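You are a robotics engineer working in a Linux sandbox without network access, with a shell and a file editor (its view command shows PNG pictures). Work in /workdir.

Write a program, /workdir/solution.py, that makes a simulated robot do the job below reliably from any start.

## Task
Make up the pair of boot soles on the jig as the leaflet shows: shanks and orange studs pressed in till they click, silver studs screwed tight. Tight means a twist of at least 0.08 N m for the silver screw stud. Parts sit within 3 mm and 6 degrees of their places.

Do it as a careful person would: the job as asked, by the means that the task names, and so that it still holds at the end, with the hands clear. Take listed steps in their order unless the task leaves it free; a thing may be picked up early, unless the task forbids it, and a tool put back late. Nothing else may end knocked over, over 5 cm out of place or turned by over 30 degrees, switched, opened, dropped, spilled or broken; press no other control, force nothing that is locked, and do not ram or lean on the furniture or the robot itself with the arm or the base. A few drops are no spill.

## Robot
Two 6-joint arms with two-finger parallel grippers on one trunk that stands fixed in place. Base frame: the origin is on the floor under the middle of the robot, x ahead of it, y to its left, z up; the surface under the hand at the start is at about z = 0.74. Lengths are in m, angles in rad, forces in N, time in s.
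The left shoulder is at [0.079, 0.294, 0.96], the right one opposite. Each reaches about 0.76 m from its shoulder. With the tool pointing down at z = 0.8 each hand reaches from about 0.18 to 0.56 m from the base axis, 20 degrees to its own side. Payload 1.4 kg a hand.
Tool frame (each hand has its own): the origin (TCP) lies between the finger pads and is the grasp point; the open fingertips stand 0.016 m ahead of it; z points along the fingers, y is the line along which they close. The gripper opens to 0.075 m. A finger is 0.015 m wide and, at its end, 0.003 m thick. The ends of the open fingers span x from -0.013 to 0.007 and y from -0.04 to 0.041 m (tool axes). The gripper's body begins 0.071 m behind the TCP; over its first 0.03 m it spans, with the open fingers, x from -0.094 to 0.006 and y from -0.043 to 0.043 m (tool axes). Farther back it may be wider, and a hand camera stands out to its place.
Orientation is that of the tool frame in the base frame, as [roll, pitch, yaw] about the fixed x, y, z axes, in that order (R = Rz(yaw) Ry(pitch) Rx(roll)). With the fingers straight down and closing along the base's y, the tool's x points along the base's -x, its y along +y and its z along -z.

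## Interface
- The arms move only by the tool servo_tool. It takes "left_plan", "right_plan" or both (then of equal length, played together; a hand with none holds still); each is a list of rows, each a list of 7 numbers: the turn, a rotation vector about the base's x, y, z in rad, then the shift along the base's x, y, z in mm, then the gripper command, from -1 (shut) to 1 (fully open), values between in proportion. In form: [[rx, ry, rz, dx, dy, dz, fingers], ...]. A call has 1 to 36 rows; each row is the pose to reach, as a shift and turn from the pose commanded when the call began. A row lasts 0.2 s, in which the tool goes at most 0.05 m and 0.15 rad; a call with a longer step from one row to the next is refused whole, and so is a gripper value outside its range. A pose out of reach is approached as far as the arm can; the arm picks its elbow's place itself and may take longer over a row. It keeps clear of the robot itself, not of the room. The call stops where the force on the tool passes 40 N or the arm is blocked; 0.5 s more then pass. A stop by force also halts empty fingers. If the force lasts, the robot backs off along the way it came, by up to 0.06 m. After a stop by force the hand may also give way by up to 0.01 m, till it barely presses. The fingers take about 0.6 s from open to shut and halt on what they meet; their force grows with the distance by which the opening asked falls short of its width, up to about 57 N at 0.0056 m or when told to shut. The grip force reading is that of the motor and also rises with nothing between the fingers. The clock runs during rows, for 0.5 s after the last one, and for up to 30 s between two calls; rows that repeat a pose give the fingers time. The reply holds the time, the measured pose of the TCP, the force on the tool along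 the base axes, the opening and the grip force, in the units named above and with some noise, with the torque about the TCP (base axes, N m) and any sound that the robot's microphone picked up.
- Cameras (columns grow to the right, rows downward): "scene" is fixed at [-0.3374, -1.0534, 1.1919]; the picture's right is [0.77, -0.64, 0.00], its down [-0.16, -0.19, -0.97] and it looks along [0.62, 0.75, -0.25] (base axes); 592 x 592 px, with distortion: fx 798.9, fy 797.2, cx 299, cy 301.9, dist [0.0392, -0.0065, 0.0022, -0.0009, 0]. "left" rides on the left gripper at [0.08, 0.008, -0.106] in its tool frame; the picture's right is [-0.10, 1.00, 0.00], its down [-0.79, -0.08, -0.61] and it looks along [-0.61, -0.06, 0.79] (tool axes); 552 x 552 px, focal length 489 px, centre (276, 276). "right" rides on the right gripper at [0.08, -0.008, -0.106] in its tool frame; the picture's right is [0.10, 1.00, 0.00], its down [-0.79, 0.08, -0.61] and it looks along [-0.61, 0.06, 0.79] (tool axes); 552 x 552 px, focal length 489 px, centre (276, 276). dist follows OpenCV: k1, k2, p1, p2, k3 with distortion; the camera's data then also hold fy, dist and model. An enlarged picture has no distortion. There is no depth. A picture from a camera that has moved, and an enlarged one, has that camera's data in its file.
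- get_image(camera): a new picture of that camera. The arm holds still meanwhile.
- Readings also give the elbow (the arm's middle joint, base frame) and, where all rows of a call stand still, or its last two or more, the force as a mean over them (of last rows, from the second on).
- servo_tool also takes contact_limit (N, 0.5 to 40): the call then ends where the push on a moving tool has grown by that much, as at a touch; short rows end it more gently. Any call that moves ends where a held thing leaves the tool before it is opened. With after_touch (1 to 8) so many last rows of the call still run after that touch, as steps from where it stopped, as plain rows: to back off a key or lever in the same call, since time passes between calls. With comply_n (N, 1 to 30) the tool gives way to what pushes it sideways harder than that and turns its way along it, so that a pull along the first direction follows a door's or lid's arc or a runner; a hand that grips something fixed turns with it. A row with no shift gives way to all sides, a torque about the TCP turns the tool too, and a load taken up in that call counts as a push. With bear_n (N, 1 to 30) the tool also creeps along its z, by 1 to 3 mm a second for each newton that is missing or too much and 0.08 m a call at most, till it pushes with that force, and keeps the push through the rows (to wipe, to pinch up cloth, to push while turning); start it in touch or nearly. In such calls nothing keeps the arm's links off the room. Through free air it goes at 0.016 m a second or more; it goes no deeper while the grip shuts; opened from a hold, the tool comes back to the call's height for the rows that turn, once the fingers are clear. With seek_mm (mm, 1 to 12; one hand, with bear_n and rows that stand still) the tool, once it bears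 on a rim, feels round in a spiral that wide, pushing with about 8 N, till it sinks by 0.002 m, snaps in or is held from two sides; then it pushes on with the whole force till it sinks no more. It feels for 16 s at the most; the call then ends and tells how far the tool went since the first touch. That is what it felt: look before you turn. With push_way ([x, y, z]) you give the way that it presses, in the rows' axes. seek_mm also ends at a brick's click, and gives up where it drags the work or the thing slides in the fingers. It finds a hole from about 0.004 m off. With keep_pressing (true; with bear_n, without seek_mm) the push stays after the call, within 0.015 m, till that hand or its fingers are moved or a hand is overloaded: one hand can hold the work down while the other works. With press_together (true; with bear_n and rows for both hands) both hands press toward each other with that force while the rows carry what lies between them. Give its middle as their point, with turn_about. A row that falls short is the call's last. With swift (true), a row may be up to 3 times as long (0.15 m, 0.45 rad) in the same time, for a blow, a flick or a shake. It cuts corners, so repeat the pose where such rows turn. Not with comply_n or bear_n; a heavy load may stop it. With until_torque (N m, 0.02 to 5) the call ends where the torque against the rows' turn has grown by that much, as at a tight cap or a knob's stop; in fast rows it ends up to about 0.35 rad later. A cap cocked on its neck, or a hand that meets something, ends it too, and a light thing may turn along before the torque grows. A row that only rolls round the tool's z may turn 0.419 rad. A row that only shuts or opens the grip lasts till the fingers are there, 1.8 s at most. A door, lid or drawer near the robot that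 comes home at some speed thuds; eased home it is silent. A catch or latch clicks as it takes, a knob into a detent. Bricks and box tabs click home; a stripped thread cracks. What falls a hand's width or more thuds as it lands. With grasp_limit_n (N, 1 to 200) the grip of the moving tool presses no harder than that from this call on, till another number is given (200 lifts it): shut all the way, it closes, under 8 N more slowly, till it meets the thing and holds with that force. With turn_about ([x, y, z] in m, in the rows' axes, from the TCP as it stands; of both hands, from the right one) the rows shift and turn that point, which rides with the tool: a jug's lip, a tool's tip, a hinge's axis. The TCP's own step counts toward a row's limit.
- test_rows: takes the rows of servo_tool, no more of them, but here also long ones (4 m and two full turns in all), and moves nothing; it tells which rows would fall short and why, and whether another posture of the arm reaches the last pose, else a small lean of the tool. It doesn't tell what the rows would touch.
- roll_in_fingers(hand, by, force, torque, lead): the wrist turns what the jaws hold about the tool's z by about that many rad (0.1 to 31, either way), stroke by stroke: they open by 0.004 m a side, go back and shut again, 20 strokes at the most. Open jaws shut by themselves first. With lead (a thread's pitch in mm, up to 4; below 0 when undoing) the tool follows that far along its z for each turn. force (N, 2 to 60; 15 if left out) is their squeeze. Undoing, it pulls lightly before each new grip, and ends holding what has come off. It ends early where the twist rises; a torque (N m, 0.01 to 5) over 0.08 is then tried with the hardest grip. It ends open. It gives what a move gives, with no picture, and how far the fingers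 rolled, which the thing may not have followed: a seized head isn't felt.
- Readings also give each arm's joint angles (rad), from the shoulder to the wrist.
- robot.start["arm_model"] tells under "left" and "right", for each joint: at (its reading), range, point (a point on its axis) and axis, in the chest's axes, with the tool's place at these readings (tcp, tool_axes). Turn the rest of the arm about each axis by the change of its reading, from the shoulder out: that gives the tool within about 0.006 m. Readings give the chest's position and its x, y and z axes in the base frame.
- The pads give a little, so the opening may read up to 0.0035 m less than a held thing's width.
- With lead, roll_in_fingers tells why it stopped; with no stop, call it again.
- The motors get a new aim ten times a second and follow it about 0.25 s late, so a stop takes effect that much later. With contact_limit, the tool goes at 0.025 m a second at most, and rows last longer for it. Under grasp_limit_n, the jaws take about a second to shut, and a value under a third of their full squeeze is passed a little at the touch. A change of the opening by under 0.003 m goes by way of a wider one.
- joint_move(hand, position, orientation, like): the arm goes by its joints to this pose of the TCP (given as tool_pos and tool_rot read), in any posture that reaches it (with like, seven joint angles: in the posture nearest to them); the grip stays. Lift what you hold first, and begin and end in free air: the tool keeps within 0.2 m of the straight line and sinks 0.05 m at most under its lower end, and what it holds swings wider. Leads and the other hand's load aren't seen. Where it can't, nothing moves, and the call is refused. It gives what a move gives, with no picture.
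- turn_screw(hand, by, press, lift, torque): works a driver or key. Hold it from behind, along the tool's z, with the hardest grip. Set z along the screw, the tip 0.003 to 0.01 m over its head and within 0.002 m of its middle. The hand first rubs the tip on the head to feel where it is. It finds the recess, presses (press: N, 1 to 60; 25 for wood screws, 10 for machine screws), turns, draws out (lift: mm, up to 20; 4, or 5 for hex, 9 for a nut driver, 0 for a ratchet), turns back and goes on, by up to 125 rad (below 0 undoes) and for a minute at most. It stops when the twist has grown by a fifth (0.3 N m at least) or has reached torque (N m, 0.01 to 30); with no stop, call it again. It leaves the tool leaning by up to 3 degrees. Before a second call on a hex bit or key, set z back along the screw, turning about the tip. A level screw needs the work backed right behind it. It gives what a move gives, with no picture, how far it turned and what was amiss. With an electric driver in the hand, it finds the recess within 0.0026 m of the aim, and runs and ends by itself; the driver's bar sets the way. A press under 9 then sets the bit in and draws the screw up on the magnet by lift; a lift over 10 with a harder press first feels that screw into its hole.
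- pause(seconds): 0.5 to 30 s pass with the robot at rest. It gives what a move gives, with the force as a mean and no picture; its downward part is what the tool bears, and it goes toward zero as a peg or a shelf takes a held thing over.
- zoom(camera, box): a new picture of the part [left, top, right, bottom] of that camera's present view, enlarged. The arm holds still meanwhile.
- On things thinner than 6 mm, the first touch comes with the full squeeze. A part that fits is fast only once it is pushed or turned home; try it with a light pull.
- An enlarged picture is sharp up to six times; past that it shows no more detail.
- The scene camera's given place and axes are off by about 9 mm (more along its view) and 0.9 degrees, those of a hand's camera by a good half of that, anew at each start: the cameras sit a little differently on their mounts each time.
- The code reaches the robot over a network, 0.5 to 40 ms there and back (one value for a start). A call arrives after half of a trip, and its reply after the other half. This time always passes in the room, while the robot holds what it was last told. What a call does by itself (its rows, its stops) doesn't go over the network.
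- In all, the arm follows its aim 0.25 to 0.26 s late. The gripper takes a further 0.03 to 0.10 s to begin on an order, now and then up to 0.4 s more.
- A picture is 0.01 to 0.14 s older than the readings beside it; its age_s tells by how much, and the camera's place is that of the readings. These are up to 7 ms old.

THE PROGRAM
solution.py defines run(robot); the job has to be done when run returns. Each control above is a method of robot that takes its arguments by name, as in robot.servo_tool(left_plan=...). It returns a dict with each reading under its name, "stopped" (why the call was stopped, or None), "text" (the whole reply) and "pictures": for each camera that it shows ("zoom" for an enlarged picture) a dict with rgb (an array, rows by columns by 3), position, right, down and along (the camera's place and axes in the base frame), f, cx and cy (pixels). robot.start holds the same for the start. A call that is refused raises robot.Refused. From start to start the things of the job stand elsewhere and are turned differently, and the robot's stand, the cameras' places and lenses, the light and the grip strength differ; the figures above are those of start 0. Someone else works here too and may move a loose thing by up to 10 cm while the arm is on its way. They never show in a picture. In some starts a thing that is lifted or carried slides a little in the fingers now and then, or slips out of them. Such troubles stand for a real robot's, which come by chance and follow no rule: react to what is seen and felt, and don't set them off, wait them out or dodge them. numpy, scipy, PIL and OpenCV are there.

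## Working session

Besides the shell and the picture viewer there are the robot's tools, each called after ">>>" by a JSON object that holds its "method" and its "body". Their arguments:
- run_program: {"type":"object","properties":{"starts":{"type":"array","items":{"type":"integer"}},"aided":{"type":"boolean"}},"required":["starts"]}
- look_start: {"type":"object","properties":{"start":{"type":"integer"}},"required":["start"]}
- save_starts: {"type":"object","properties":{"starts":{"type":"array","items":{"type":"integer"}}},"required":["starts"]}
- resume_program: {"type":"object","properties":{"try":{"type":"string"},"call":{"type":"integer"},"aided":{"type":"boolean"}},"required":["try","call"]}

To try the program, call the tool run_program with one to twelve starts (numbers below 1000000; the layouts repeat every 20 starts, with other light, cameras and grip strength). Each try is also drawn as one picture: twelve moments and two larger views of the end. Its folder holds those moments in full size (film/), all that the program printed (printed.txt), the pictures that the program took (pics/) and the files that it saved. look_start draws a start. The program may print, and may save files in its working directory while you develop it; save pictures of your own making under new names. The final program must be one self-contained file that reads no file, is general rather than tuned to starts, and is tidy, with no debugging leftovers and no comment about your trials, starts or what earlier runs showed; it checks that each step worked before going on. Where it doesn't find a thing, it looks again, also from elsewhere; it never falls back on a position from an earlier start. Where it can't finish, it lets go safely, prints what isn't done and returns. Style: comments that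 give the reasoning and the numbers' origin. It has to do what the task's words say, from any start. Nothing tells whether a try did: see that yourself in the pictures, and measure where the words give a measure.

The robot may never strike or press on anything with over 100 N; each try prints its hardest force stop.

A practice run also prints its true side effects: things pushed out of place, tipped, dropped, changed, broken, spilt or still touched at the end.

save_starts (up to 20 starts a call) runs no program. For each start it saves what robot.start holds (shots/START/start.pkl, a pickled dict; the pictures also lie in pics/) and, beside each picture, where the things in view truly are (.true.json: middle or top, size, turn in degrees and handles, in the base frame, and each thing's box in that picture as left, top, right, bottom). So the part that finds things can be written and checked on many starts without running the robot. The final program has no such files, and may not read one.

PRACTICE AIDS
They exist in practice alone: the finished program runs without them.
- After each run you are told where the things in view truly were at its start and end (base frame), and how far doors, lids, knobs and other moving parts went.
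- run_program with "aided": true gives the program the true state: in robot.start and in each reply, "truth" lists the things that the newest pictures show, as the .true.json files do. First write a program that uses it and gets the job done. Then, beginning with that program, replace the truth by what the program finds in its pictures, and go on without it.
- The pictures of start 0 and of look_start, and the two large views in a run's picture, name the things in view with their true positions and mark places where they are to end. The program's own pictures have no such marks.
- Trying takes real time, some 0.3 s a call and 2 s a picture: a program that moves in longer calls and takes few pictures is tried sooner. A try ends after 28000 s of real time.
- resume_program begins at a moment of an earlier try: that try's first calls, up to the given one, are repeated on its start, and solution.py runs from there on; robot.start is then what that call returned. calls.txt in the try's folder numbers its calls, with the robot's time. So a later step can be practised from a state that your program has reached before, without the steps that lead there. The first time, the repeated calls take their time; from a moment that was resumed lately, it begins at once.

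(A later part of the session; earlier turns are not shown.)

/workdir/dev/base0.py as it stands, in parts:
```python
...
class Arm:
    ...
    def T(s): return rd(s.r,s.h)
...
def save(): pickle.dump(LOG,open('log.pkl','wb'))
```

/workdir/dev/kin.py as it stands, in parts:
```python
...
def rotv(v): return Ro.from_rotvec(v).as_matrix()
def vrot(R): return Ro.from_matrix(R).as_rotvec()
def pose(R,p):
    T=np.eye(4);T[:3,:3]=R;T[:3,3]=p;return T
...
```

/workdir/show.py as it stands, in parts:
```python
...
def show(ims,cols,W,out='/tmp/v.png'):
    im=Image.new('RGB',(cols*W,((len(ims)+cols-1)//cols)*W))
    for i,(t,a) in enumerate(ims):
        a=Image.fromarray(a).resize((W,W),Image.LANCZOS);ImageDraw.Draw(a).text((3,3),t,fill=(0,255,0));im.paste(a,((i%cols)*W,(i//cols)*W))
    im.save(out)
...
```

```bash
cd /workdir/dev; cat > vis0.py <<'EOF'
import pickle,json,cv2,glob
from kin import *
from PIL import Image
from scipy.optimize import least_squares
from scipy.ndimage import map_coordinates
np.set_printoptions(precision=3,suppress=True,linewidth=200)
inv=np.linalg.inv
def camT(p):
    R=np.array([p['right'],p['down'],p['along']]).T;u,_,vt=np.linalg.svd(R)
    return pose(u@vt,p['position'])
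def proj(p,M,P):
    Q=P@M[:3,:3].T+M[:3,3]
    return Q[...,:2]/Q[...,2:]*p['f']+[p['cx'],p['cy']]
def back(p,M,uv,z=0):
    C=inv(M);d=np.c_[(np.array(uv,float)-[p['cx'],p['cy']])/p['f'],np.ones(len(uv))]@C[:3,:3].T
    return C[:3,3]+d*((z-C[2,3])/d[:,2])[:,None]
def rect(p,M,x0,x1,y0,y1,res,z=0):
    X,Y=np.meshgrid(np.arange(x0,x1,res),np.arange(y1,y0,-res))
    uv=proj(p,M,np.stack([X,Y,X*0+z],-1)).astype('f4')
    return cv2.remap(p['rgb'],uv[...,0]-0.5,uv[...,1]-0.5,cv2.INTER_CUBIC)
def step(M,d): return pose(rotv(d[3:]),d[:3])@M
def rd(r,h): return pose(Ro.from_euler('xyz',r[h+'_tool_rot']).as_matrix(),r[h+'_tool_pos'])
def log(n): return pickle.load(open(glob.glob(f'/workdir/runs/{n}*/log.pkl')[0],'rb'))
def scene(n,i):
    f=glob.glob(f'/workdir/runs/{n}*/pics/{i}_zoom.json')[0];p=json.load(open(f));p['rgb']=np.array(Image.open(f[:-4]+'png').convert('RGB'));return p
EOF
cat > t2.py <<'EOF'
from vis0 import *
p=scene('003','007');M=inv(camT(p))
uv=np.array([(1370,874),(1438,716),(1391,838),(1414,788),(1319,916),(1371,945),(1389,725),(1467,767),(1422,673),(1475,702)],float)-[1040,520]
P=back(p,M,uv*592/520,0.7615)
d=P[1]-P[0];a=np.arctan2(d[1],d[0]);S=pose(rotv([0,0,a]),P[0]);print(np.degrees(a),P[0])
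print(((P-P[0])@S[:3,:3])*1000)
uv=np.array([(1245,559),(1380,636)],float)-[1040,520];B=back(p,M,uv*592/520,0.763);print(B,np.linalg.norm(B[0]-B[1]))
A=rect(p,M@S,-0.09,0.2,-0.06,0.06,0.0002)
p=scene('003','006');M=inv(camT(p))
J=pose(np.eye(3),[0.512,0.008,0.752])
B=rect(p,M@J,-0.09,0.2,-0.125,0.125,0.0002)
Image.fromarray(np.vstack([A,B])).save('/tmp/v.png')
EOF
python3 t2.py
```

```text
2.4865775753900774 [ 0.509 -0.433  0.761]
[[  0.      0.      0.   ]
 [124.026   0.      0.   ]
 [ 29.392  -3.278   0.   ]
 [ 68.859  -4.202   0.   ]
 [-42.458  19.291   0.   ]
 [-42.869 -18.382   0.   ]
 [101.32   27.498   0.   ]
 [100.361 -30.775   0.   ]
 [147.295  21.258   0.   ]
 [146.049 -18.966   0.   ]]
[[ 0.665 -0.262  0.763]
 [ 0.664 -0.369  0.763]] 0.1071066561214886
```

View /tmp/v.png

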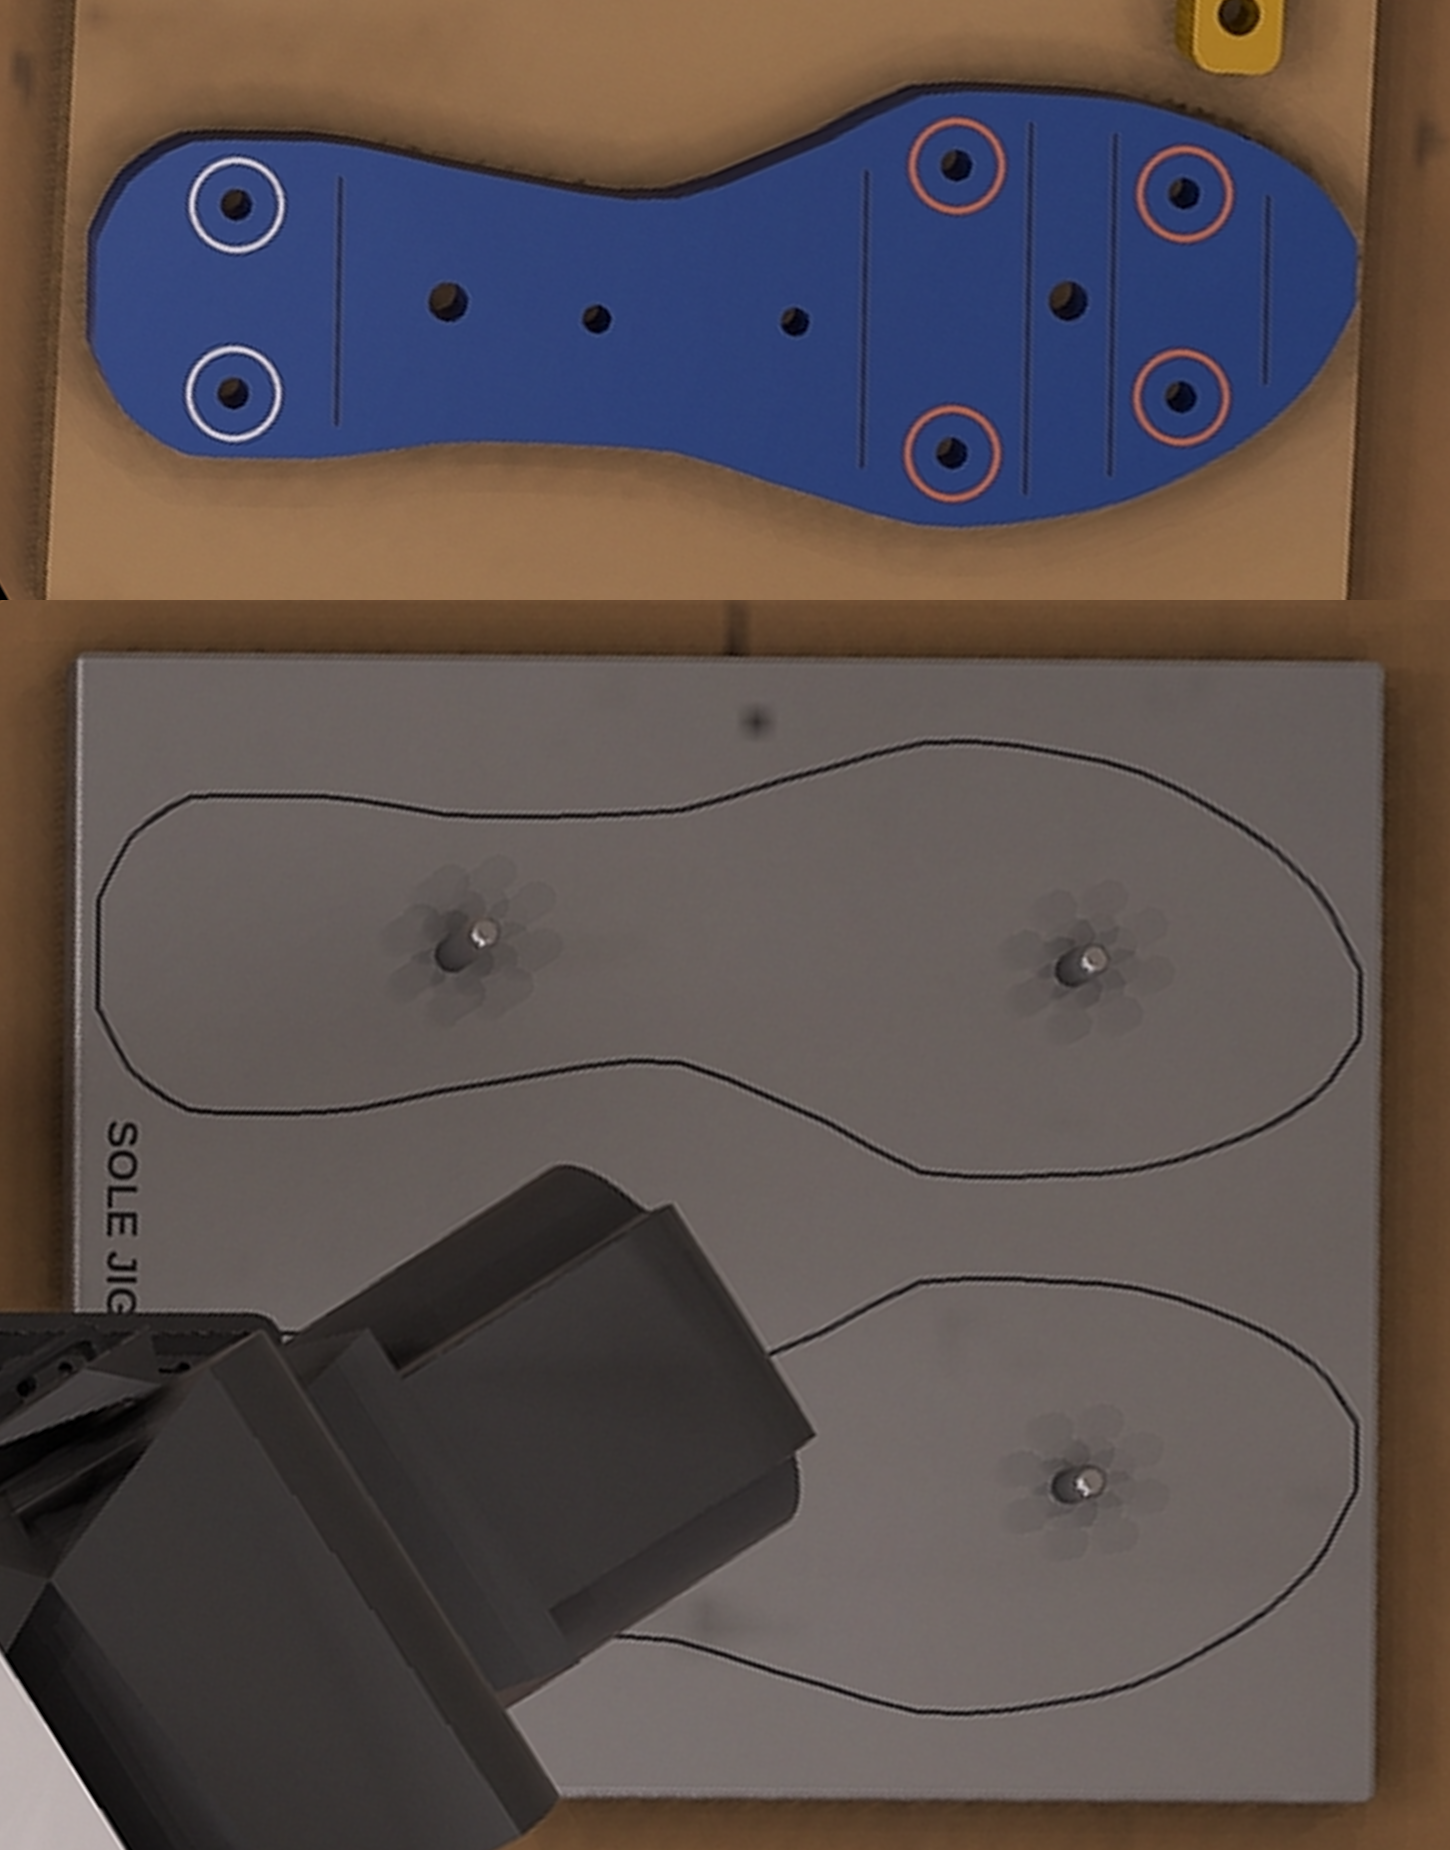

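```bash
cd /workdir/dev; cat >> vis0.py <<'EOF'
def ridge(F,uv,n,reach,sig):
    s=np.arange(-reach-3*sig,reach+3*sig+1e-6,0.5)
    X=uv[:,None]+n[:,None]*s[None,:,None]-0.5
    pr=map_coordinates(F,[X[...,1],X[...,0]],order=1,cval=np.nan)
    t=np.arange(-int(6*sig),int(6*sig)+1)*0.5
    k=(1-t**2/sig**2)*np.exp(-t**2/2/sig**2);k-=k.mean();k/=np.abs(k).sum()/2
    r=np.stack([np.convolve(a,k,'valid') for a in pr]);r=np.nan_to_num(r,nan=-1e3)
    i=np.clip(r.argmax(1),1,r.shape[1]-2);j=np.arange(len(r))
    a,b,c=r[j,i-1],r[j,i],r[j,i+1]
    den=a-2*b+c
    off=s[0]+0.5*(len(t)//2+i+np.clip(0.5*(a-c)/np.where(den<-1e-9,den,-1e9),-1,1))
    return off,np.where((a<-500)|(c<-500)|(b<a)|(b<c),0,b)
def edge(F,uv,n,reach,sig):
    s=np.arange(-reach-3*sig,reach+3*sig+1e-6,0.5)
    X=uv[:,None]+n[:,None]*s[None,:,None]-0.5
    pr=map_coordinates(F,[X[...,1],X[...,0]],order=1,cval=np.nan)
    t=np.arange(-int(6*sig),int(6*sig)+1)*0.5
    k=-t*np.exp(-t**2/2/sig**2);k/=np.abs(k).sum()/2
    r=np.stack([np.convolve(a,k,'valid') for a in pr]);r=np.nan_to_num(r,nan=-1e3)
    i=np.clip(r.argmax(1),1,r.shape[1]-2);j=np.arange(len(r))
    a,b,c=r[j,i-1],r[j,i],r[j,i+1]
    den=a-2*b+c
    off=s[0]+0.5*(len(t)//2+i+np.clip(0.5*(a-c)/np.where(den<-1e-9,den,-1e9),-1,1))
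    return off,np.where((a<-500)|(c<-500)|(b<a)|(b<c),0,b)
def normals(p,M,P,N):
    Tn=np.c_[-N[:,1],N[:,0],0*N[:,0]]
    uv=proj(p,M,P);t=proj(p,M,P+1e-4*Tn)-uv;n=np.c_[t[:,1],-t[:,0]];n/=np.linalg.norm(n,axis=1)[:,None]
    s=((proj(p,M,P+1e-4*N)-uv)*n).sum(1)
    return uv,n*np.sign(s)[:,None],np.abs(s)/1e-4
EOF
cat > t3.py <<'EOF'
from vis0 import *
from scipy.sparse import lil_matrix
H=np.array([[0,0],[124,2],[29.5,-3],[69,-3],[-42.7,19],[-42.7,-19],[100.9,29],[100.9,-29],[146.6,23.6],[146.6,-16.7]])/1000
R=np.array([3.9,3.9,3,3,3.2,3.2,3.2,3.2,3.2,3.2,9.2])/1000
L7=log('007');L6=log('006')
views=[]
for L,gs in((L7,[[11,12,13],[14,15,16,17,18],[19,20,21,22,23],[47,48,49],[50,51,52,53,54],[55,56,57,58,59]]),(L6,[[12],[13],[14],[15],[16],[31],[32],[33],[34],[35]])):
    for g in gs:
        e=L[g[0]];h=e['h'];t=[o for o in L[0]['r']['truth']+sum([x['r'].get('truth',[]) for x in L],[]) if o['name']==h+' boot sole'][0]
        sg=1 if h=='right' else -1
        yaw=np.radians(t['yaw']+90-2*sg+2*sg*0.75)
        S=pose(rotv([0,0,yaw]),t['centre']);S=S@pose(np.eye(3),[-0.0555,0,0.0045])
        views.append(dict(pics=[L[i]['pic'] for i in g],h=h,sg=sg,S=S,M=inv(camT(e['pic']))@S,e=e,run=L is L7,id=g[0]))
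def blobs(p):
    a=p['rgb'].astype('f4');blue=(a[...,2]-a[...,0])>0.25*a[...,2]+3
    blue&=a[...,2]>35
    n,l,st,c=cv2.connectedComponentsWithStats(blue.astype('u1'))
    return blue
# coarse: chamfer on ring mask
th=np.linspace(0,2*np.pi,40,endpoint=False);U=np.c_[np.cos(th),np.sin(th),0*th]
def model(H,R,sg):
    Hs=np.c_[H*[1,sg],np.zeros(10)]
    return (Hs[:,None]+R[:10,None,None]*U).reshape(-1,3),(Hs[4:,None]+R[10]*U).reshape(-1,3)
for v in views:
    p=v['pics'][0];a=p['rgb'].astype('f4')
    b=cv2.morphologyEx(blobs(p).astype('u1'),cv2.MORPH_CLOSE,np.ones((9,9)))
    F=cv2.morphologyEx(a[...,0],cv2.MORPH_TOPHAT,np.ones((9,9)))*b/80+cv2.morphologyEx(a[...,2],cv2.MORPH_BLACKHAT,np.ones((25,25)))*0
    Ph,Pr=model(H,R,v['sg']);best=[]
    Fb=cv2.GaussianBlur(F,(0,0),3)
    for dx in np.arange(-.03,.031,.002):
      for dy in np.arange(-.03,.031,.002):
        for yw in np.radians(np.arange(-8,9,2)):
          for dz in(-.008,0,.008):
            M=v['M']@pose(rotv([0,0,yw]),[dx,dy,dz]);uv=proj(p,M,Pr[::2]).astype(int);ok=((uv>=0)&(uv<552)).all(1)
            best.append((Fb[uv[ok,1],uv[ok,0]].sum(),dx,dy,yw,dz))
    _,dx,dy,yw,dz=max(best);M=v['M']@pose(rotv([0,0,yw]),[dx,dy,dz])
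    for reach in(12,8,5,3,2):
        uv,n,sc=normals(p,M,Pr,np.tile(U,(6,1)));off,st=ridge(a[...,0],uv,n,reach,1.5);ok=st>15
        q=uv+n*off[:,None]
        r=least_squares(lambda d:np.r_[((proj(p,M@pose(rotv(d[3:]),d[:3]),Pr)-q)*n).sum(1)[ok],d[:3]*50,d[3:]*10],np.zeros(6),loss='cauchy',f_scale=reach/4,x_scale=0.01)
        M=M@pose(rotv(r.x[3:]),r.x[:3])
    v['M']=M;print(v['id'],v['h'],dx,dy,np.degrees(yw),dz,ok.sum(),np.median(np.abs(r.fun)))
pickle.dump((views,H,R),open('views.pkl','wb'))
EOF
time python3 t3.py
```

```text
11 right -0.005999999999999978 2.7755575615628914e-17 0.0 0.008 240 0.41111597880010675
14 right 2.7755575615628914e-17 -0.005999999999999978 0.0 0.008 158 0.4579513686154947
19 right -0.001999999999999974 -0.003999999999999976 0.0 0.008 172 0.43131745552099054
47 left -0.013999999999999985 0.0020000000000000295 4.0 0 240 0.3806136257267528
50 left -0.003999999999999976 0.008000000000000035 4.0 0 151 0.3580339012765535
55 left -0.011999999999999983 0.006000000000000033 4.0 0 173 0.4266834267602092
12 right -0.009999999999999981 -0.005999999999999978 0.0 -0.008 240 0.3900568127229161
13 right -0.005999999999999978 2.7755575615628914e-17 0.0 -0.008 240 0.43700935593568746
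14 right -0.001999999999999974 -0.003999999999999976 2.0 -0.008 160 0.319728399812813
15 right -0.005999999999999978 -0.005999999999999978 0.0 0 165 0.3542823646215928
16 right -0.005999999999999978 0.0020000000000000295 0.0 0 163 0.4399243819337003
31 left -0.003999999999999976 2.7755575615628914e-17 -4.0 0.008 240 0.34177985606053063
32 left -0.005999999999999978 2.7755575615628914e-17 -4.0 0.008 240 0.44059773292250815
33 left -0.003999999999999976 0.004000000000000031 -4.0 0.008 160 0.3478574499892398
34 left 0.004000000000000031 0.006000000000000033 -4.0 0.008 139 0.3186936679211822
35 left -0.003999999999999976 -0.001999999999999974 -4.0 0.008 193 0.46168228955356555
real	0m20.571s
user	0m20.342s
sys	0m0.399s
```

```bash
cd /workdir/dev; cat > t4.py <<'EOF'
from vis0 import *
views,H,R=pickle.load(open('views.pkl','rb'))
th=np.linspace(0,2*np.pi,40,endpoint=False);U=np.c_[np.cos(th),np.sin(th),0*th]
def model(H,R,sg):
    Hs=np.c_[H*[1,sg],np.zeros(10)]
    return np.vstack([(Hs[:,None]+R[:10,None,None]*U).reshape(-1,3),(Hs[4:,None]+R[10]*U).reshape(-1,3)])
N=np.tile(U,(16,1))
K=np.zeros(6)  # df7, df6, k1, dcx,dcy
def pj(p,M,P,K,v,base):
    Q=P@M[:3,:3].T+M[:3,3];x=Q[:,:2]/Q[:,2:]
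    if base: x=x*(1+K[2]*(x**2).sum(1,keepdims=True))
    return x*p['f']*(1+K[0 if v['run'] else 1])+[p['cx'],p['cy']]+(K[3:5] if not base else 0)
for it in range(4):
    obs=[]
    for v in views:
        for k,p in enumerate(v['pics']):
            a=p['rgb'].astype('f4');P=model(H,R,v['sg']);uv,n,sc=normals(p,v['M'],P,N);uv=pj(p,v['M'],P,K,v,k==0)
            o1,s1=edge(a[...,2],uv[:400],n[:400],3,1.2);o2,s2=ridge(a[...,0],uv[400:],n[400:],3,1.5*(1.5 if k else 1))
            ok=np.r_[s1>(20 if v['run'] else 1e3),s2>15];obs.append((v,k,p,ok,n,uv+n*np.r_[o1,o2][:,None]))
    def un(x):
        H2=H.copy();H2[2:]+=x[:16].reshape(8,2)/1000;return H2,R+x[16:27]/1000,K+np.r_[x[27:30]/100,x[30:33]]
    def f(x):
        H2,R2,K2=un(x);out=[]
        Ms={id(v):step(v['M'],x[33+6*i:39+6*i]/1000) for i,v in enumerate(views)}
        for v,k,p,ok,n,q in obs: out.append(((pj(p,Ms[id(v)],model(H2,R2,v['sg'])[ok],K2,v,k==0)-q[ok])*n[ok]).sum(1))
        return np.concatenate(out+[x*1e-3])
    r=least_squares(f,np.zeros(33+6*len(views)),loss='cauchy',f_scale=0.3,max_nfev=12)
    H,R,K=un(r.x)
    for i,v in enumerate(views): v['M']=step(v['M'],r.x[33+6*i:39+6*i]/1000)
    print(np.median(np.abs(r.fun)),K*100)
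print(H*1000,R*1000)
pickle.dump((views,H,R),open('views2.pkl','wb'))
for v in views:
    C=v['S']@inv(v['M']);Cn=camT(v['pics'][0]);T=rd(v['e']['r'],v['h']);Tt=C@inv(Cn)@T
    print(v['id'],v['h'],'cam',(C[:3,3]-Cn[:3,3])*1000,np.degrees(vrot(C[:3,:3]@Cn[:3,:3].T)),'tcp',(Tt[:3,3]-T[:3,3])*1000)
EOF
time python3 t4.py
```

```text
0.10708114473970329 [ 0.123 -0.398 -0.068 -1.546  3.79  -0.   ]
0.09192585186502891 [ 0.041 -0.111 -0.02  -1.36   2.111 -0.   ]
0.09125142485124085 [ 0.042 -0.114 -0.021 -1.406  2.133 -0.   ]
0.09132190004910563 [ 0.042 -0.114 -0.021 -1.407  2.132 -0.   ]
[[  0.      0.   ]
 [124.      2.   ]
 [ 29.765  -2.96 ]
 [ 69.445  -2.964]
 [-42.659  18.87 ]
 [-42.658 -18.85 ]
 [101.29   28.835]
 [101.299 -28.762]
 [146.989  23.869]
 [146.996 -16.851]] [3.878 3.852 2.792 2.788 3.087 3.076 3.054 3.068 2.987 3.027 8.913]
11 right cam [ 9.793 -1.588 -9.625] [ 0.935  0.379 -0.386] tcp [ 9.123 -0.262 -9.947]
14 right cam [  1.881   2.711 -13.71 ] [ 0.968  0.752 -0.562] tcp [  0.946   4.766 -12.571]
19 right cam [  6.927   2.701 -12.613] [ 0.887  0.475 -0.32 ] tcp [  6.241   4.322 -12.106]
47 left cam [10.714 -1.435  0.097] [ 2.164 -0.505 -4.352] tcp [11.055 -2.633  0.405]
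50 left cam [  8.035 -15.246   3.373] [ 1.83   0.406 -3.837] tcp [  3.281 -10.73    1.584]
55 left cam [ 12.93  -10.159   2.63 ] [ 1.714 -0.147 -4.404] tcp [ 9.571 -9.408  1.298]
12 right cam [ 4.62  -5.256 -5.1  ] [ 2.384 -1.903  0.263] tcp [ 8.    -0.588 -1.965]
13 right cam [ 4.069 -6.679 -5.051] [ 2.453 -1.791  0.043] tcp [ 7.313 -2.166 -2.056]
14 right cam [ 3.77  -7.738 -2.221] [ 2.124 -1.657  0.417] tcp [ 6.251 -3.75   0.991]
15 right cam [ 1.329  0.525 -4.493] [ 2.018 -1.539  0.027] tcp [ 3.653  3.643 -0.413]
16 right cam [ -2.376 -10.392   2.276] [ 2.375 -1.966  0.613] tcp [ 1.672 -6.137  0.235]
31 left cam [  7.539  -5.08  -10.659] [-0.137  0.203  3.05 ] tcp [  7.375  -1.073 -10.934]
32 left cam [ 7.447 -4.542 -9.957] [-0.157  0.296  3.167] tcp [  7.209  -0.473 -10.349]
33 left cam [ 7.878 -4.38  -8.422] [-0.639  0.438  3.163] tcp [ 7.479 -0.095 -9.096]
34 left cam [-3.406 -7.491 -9.149] [0.14  1.127 3.172] tcp [-0.111 -5.752 -9.913]
35 left cam [ 8.269  5.712 -9.128] [-0.455 -0.452  2.893] tcp [ 4.552  6.957 -9.517]
real	0m19.775s
user	0m25.336s
sys	0m0.425s
```

```bash
cd /workdir/dev; cat > t5.py <<'EOF'
from vis0 import *
views,H,R=pickle.load(open('views2.pkl','rb'))
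k=125/124
# top-face outline of the sole from rectified views: far-side edges only
pts=[]
X=np.arange(-0.070,0.1825,0.001)
init=np.array([(-71,11),(-64,24),(-52,31.5),(-25,31.5),(0,27),(35,21.5),(46,22),(75,34),(94,43.5),(112,44),(137,42),(160,34),(175,23),(183,13),(183,0),(175,-12),(160,-26),(137,-38),(112,-43),(94,-43.5),(75,-38),(46,-29.5),(25,-28),(0,-28),(-25,-31.5),(-52,-31.5),(-64,-24),(-71,-11)])/1000
def samp(V,d=0.001):
    P=[];N=[]
    for a,b in zip(V,np.roll(V,-1,0)):
        n=int(np.ceil(np.linalg.norm(b-a)/d));t=(b-a)/np.linalg.norm(b-a)
        P+=[a+(b-a)*(i+.5)/n for i in range(n)];N+=[(-t[1],t[0])]*n
    return np.c_[P,np.zeros(len(P))],np.c_[N,np.zeros(len(P))]
P0,N0=samp(init,0.0005)
for v in views:
    if not v['run']: continue
    M=v['M'].copy();M[:3,3]*=k
    P=P0*[1,v['sg'],1];N=N0*[1,v['sg'],1];C=inv(M)[:3,3]
    for p in v['pics'][1:]:
        a=p['rgb'].astype('f4');uv,n,sc=normals(p,M,P,N)
        off,st=edge(a[...,2]-a[...,0],uv,n,10,1.5)
        far=((P-C)*N).sum(1)>0.003
        ok=(st>70)&far
        if ok.any(): pts.append(back(p,M,(uv+n*off[:,None])[ok])[:,:2]*[1,v['sg']])
        o2,s2=edge(a[...,2],uv,n,10,1.5)
        ok=(s2>25)&~far
        if ok.any(): pts.append(back(p,M,(uv+n*o2[:,None])[ok])[:,:2]*[1,v['sg']])
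pts=np.vstack(pts)*1000
np.save('solepts.npy',pts)
im=np.full((600,1600,3),255,'u1')
for x in range(-70,190,10): cv2.line(im,(int((x+75)*6),0),(int((x+75)*6),600),(220,220,220));cv2.putText(im,str(x),(int((x+75)*6),10),0,0.35,(0,0,0))
for y in range(-40,50,10): cv2.line(im,(0,300-y*6),(1600,300-y*6),(220,220,220))
for x,y in pts: cv2.circle(im,(int((x+75)*6),int(300-y*6)),0,(0,0,255))
Image.fromarray(im).save('/tmp/v.png')
EOF
time python3 t5.py
```

```text
real	0m1.088s
user	0m1.102s
sys	0m0.089s
```

View /tmp/v.png

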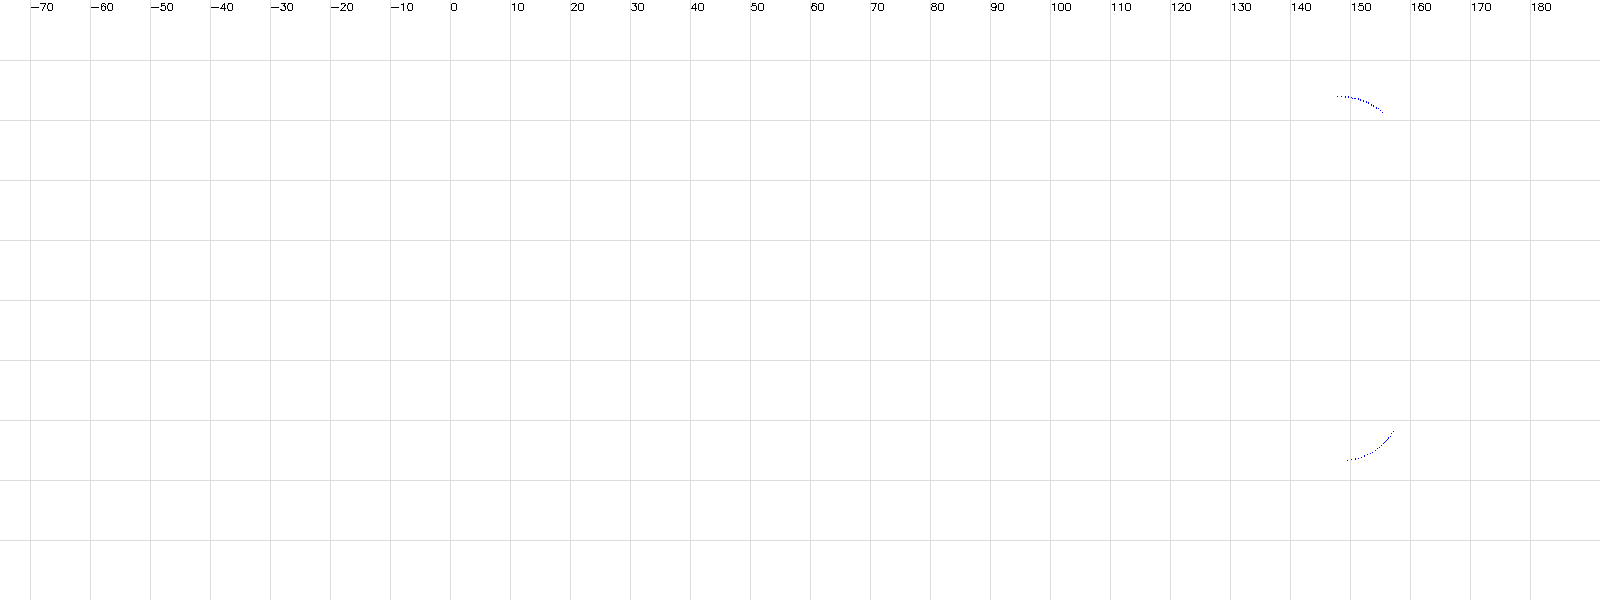

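```bash
cd /workdir/dev; sed -i 's/edge(a\[...,2\]-a\[...,0\],uv/edge(a[...,0]-a[...,2],uv/; s/edge(a\[...,2\],uv,n,10/edge(-a[...,2],uv,n,10/' t5.py; python3 t5.py
```

```text
(no output)
```

View /tmp/v.png

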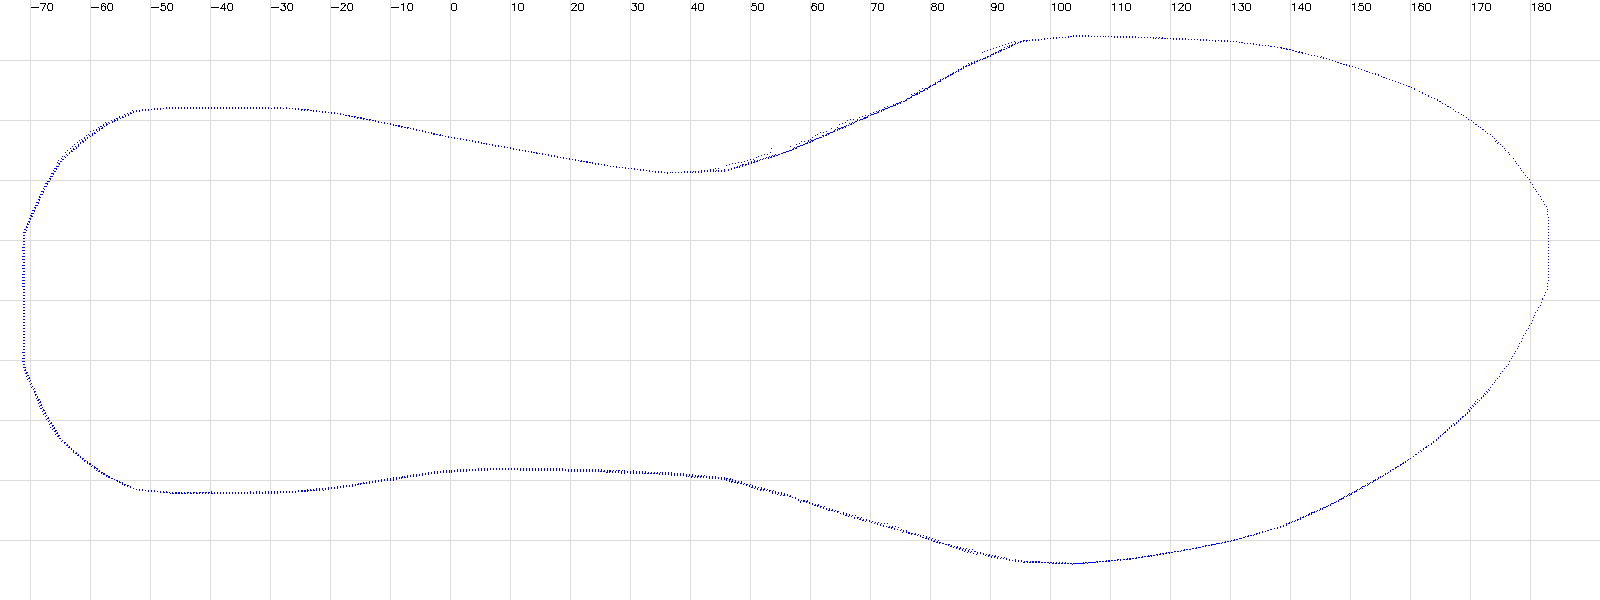

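```bash
cd /workdir/dev; cat > t6.py <<'EOF'
from vis0 import *
pts=np.load('solepts.npy')
X=np.array([-71,-65,-59,-52.5,-46,-27,-18,-1,9,27,36,46,56,66,76,85,95,104,114,130,139,151,161,169,176,183.])
mid=np.interp(pts[:,0],[-71,100,183],[0,0,8]);out=[]
for s in(1,-1):
    q=pts[(s*(pts[:,1]-mid)>5)&(pts[:,0]>-70.6)&(pts[:,0]<182.6)]
    r=least_squares(lambda y:np.interp(q[:,0],X,y)-q[:,1],np.ones(len(X))*30*s,loss='soft_l1',f_scale=0.1);out.append(r.x);print(np.round(r.x,1).tolist(),np.percentile(np.abs(r.fun),[50,90]))
V=np.vstack([np.c_[X,out[0]],np.c_[X,out[1]][::-1]])/1000
np.save('outline.npy',V)
def samp(V,d=0.001):
    P=[];N=[]
    for a,b in zip(V,np.roll(V,-1,0)):
        n=int(np.ceil(np.linalg.norm(b-a)/d));t=(b-a)/np.linalg.norm(b-a)
        P+=[a+(b-a)*(i+.5)/n for i in range(n)];N+=[(-t[1],t[0])]*n
    return np.c_[P,np.zeros(len(P))],np.c_[N,np.zeros(len(P))]
P0,N0=samp(V,0.003)
def model(w): 
    a=P0+[0,-w,0];return np.vstack([a,a*[1,-1,1]])
N=np.vstack([N0,N0*[1,-1,1]])
L7=log('007');L6=log('006');views=[]
for L,gs in((L7,[[0,1,2],[3,4,5],[6,7,8,9,10],[36,37,38],[39,40,41],[42,43,44,45,46]]),(L6,[[i] for i in(5,6,7,8,9,10,11,24,25,26,27,28,29,30)])):
  prev={}
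  for g in gs:
    e=L[g[0]];p=e['pic'];a=p['rgb'].astype('f4').mean(2)
    J=pose(np.eye(3),[0.512,0.008,0.752]) if e['h'] not in prev else prev[e['h']]
    M0=inv(camT(p))@J;P=model(0.054)
    F=np.minimum(cv2.morphologyEx(a,cv2.MORPH_BLACKHAT,np.ones((5,5))),25)*(p['rgb'][...,0]<1.4*p['rgb'][...,2])*(a>50);F=cv2.GaussianBlur(F,(0,0),2.5);best=[]
    w=0.04 if e['h'] not in prev else 0.016
    for yw in np.radians(np.arange(-12,12.1,1.5) if e['h'] not in prev else [-1.5,0,1.5]):
      for dz in(-.01,0,.01):
        for dx in np.arange(-w,w,.002):
            D=np.stack([dx+0*np.arange(-w,w,.002),np.arange(-w,w,.002),dz+0*np.arange(-w,w,.002)],1)
            uv=proj(p,M0,P@rotv([0,0,yw]).T+D[:,None]).astype(int);ok=((uv>=0)&(uv<552)).all(2);uv=np.clip(uv,0,551)
            s=(F[uv[...,1],uv[...,0]]*ok).sum(1);best.append((s.max(),yw,*D[s.argmax()]))
    b=max(best);M=M0@pose(rotv([0,0,b[1]]),b[2:])
    for reach in(14,10,8,5,3,2):
        uv,n,sc=normals(p,M,P,N);off,st=ridge(-a,uv,n,reach,1.3);ok=st>4
        q=uv+n*off[:,None]
        r=least_squares(lambda d:np.r_[((proj(p,M@pose(rotv(d[3:]),d[:3]),P)-q)*n).sum(1)[ok],d[:3]*50,d[3:]*10],np.zeros(6),loss='cauchy',f_scale=reach/4,x_scale=0.01)
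        M=M@pose(rotv(r.x[3:]),r.x[:3])
    prev.setdefault(e['h'],camT(p)@M)
    print(g[0],e['h'],ok.sum(),np.median(np.abs(r.fun)).round(2),(camT(p)@M)[:3,3],np.degrees(vrot((camT(p)@M)[:3,:3])))
    views.append(dict(pics=[L[i]['pic'] for i in g],h=e['h'],M=M,e=e,run=L is L7,id=g[0]))
w=0.054
for it in range(3):
    obs=[]
    for v in views:
        for k,p in enumerate(v['pics']):
            uv,n,sc=normals(p,v['M'],model(w),N);off,st=ridge(-p['rgb'].astype('f4').mean(2),uv,n,3,1.5);obs.append((v,p,st>6,n,uv+n*off[:,None]))
    def f(x):
        Ms={id(v):step(v['M'],x[1+6*i:7+6*i]/1000) for i,v in enumerate(views)}
        return np.concatenate([((proj(p,Ms[id(v)],model(w+x[0]/1000)[ok])-q[ok])*n[ok]).sum(1) for v,p,ok,n,q in obs])
    r=least_squares(f,np.zeros(1+6*len(views)),loss='cauchy',f_scale=0.3,max_nfev=10);w+=r.x[0]/1000
    for i,v in enumerate(views): v['M']=step(v['M'],r.x[1+6*i:7+6*i]/1000)
    print(w,np.median(np.abs(r.fun)))
pickle.dump(views,open('jviews.pkl','wb'))
ims=[]
for v in views[1:3]+views[4:6]:
  for x,y in((0,w),(0,-w),(0.125,w-.002),(0.125,.002-w)):
    for p in v['pics'][1:]:
        c=proj(p,v['M'],np.array([x,y,0.01]))
        if (c>40).all() and (c<512).all():
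            S=4;A=cv2.resize(cv2.getRectSubPix(p['rgb'],(90,90),tuple(c-0.5)),None,fx=S,fy=S,interpolation=cv2.INTER_CUBIC)
            th=np.linspace(0,6.28,24)
            for z,r in((0,.0035),(0.02 if x==0 else 0.012,.0025)):
                for u in (proj(p,v['M'],np.c_[x+r*np.cos(th),y+r*np.sin(th),z+0*th])-c+45)*S: cv2.circle(A,(int(u[0]),int(u[1])),1,(255,0,0))
            ims.append((f"{v['id']} {x} {y:.3f}",A));break
import sys;sys.path.append('..');from show import show
show(ims,4,360)
EOF
time python3 t6.py
```

```text
[11.7, 23.1, 28.2, 31.5, 32.0, 32.0, 31.0, 27.4, 25.5, 22.2, 21.2, 21.5, 24.6, 29.0, 33.3, 38.4, 43.0, 44.0, 43.8, 43.1, 42.0, 38.8, 35.2, 30.8, 25.3, 15.4] [0.031 0.118]
[-11.8, -23.2, -28.3, -31.6, -32.2, -32.1, -31.1, -28.5, -28.1, -28.5, -28.9, -29.8, -32.5, -35.8, -38.6, -41.5, -43.6, -43.9, -43.1, -40.3, -37.7, -32.0, -25.9, -19.4, -11.6, 1.6] [0.064 0.178]
0 right 408 0.18 [0.504 0.023 0.762] [ 0.475 -0.979  0.368]
3 right 328 0.21 [0.505 0.021 0.762] [ 0.413 -0.919  0.13 ]
6 right 296 0.22 [0.511 0.011 0.761] [ 0.478 -1.123  0.107]
36 left 436 0.16 [0.496 0.009 0.75 ] [-3.243  2.208  3.925]
39 left 373 0.21 [0.502 0.012 0.753] [-3.162  1.948  4.304]
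42 left 243 0.15 [0.506 0.019 0.752] [-2.662  2.293  3.716]
5 right 406 0.16 [0.507 0.008 0.75 ] [-2.229 -0.205 -0.524]
6 right 333 0.18 [0.509 0.007 0.75 ] [-2.289 -0.386 -0.801]
7 right 333 0.21 [0.509 0.012 0.748] [-2.103 -0.176 -1.094]
8 right 304 0.19 [0.51  0.011 0.748] [-1.533 -0.013 -1.509]
9 right 222 0.14 [0.511 0.016 0.747] [-0.95   0.279 -1.862]
10 right 298 0.18 [0.51  0.009 0.748] [-1.662  0.233 -0.98 ]
11 right 142 0.15 [0.51  0.015 0.748] [-2.168 -1.224 -0.275]
24 left 454 0.19 [0.504 0.007 0.762] [-0.669 -0.06  -2.981]
25 left 364 0.2 [0.505 0.01  0.763] [-0.883 -0.126 -2.78 ]
26 left 360 0.24 [0.502 0.011 0.761] [-0.148 -0.221 -2.906]
27 left 318 0.19 [0.506 0.018 0.76 ] [ 0.046 -0.676 -2.65 ]
28 left 229 0.17 [0.505 0.021 0.757] [ 0.788 -1.211 -2.394]
29 left 249 0.19 [0.512 0.017 0.761] [-0.901 -1.272 -2.887]
30 left 201 0.18 [0.501 0.004 0.762] [-1.004  0.679 -2.865]
0.05418416232317543 0.1436007290878974
0.0541850148962651 0.14329521153511127
0.054184958395328 0.14311915655045732
real	0m24.816s
user	0m29.893s
sys	0m0.442s
```

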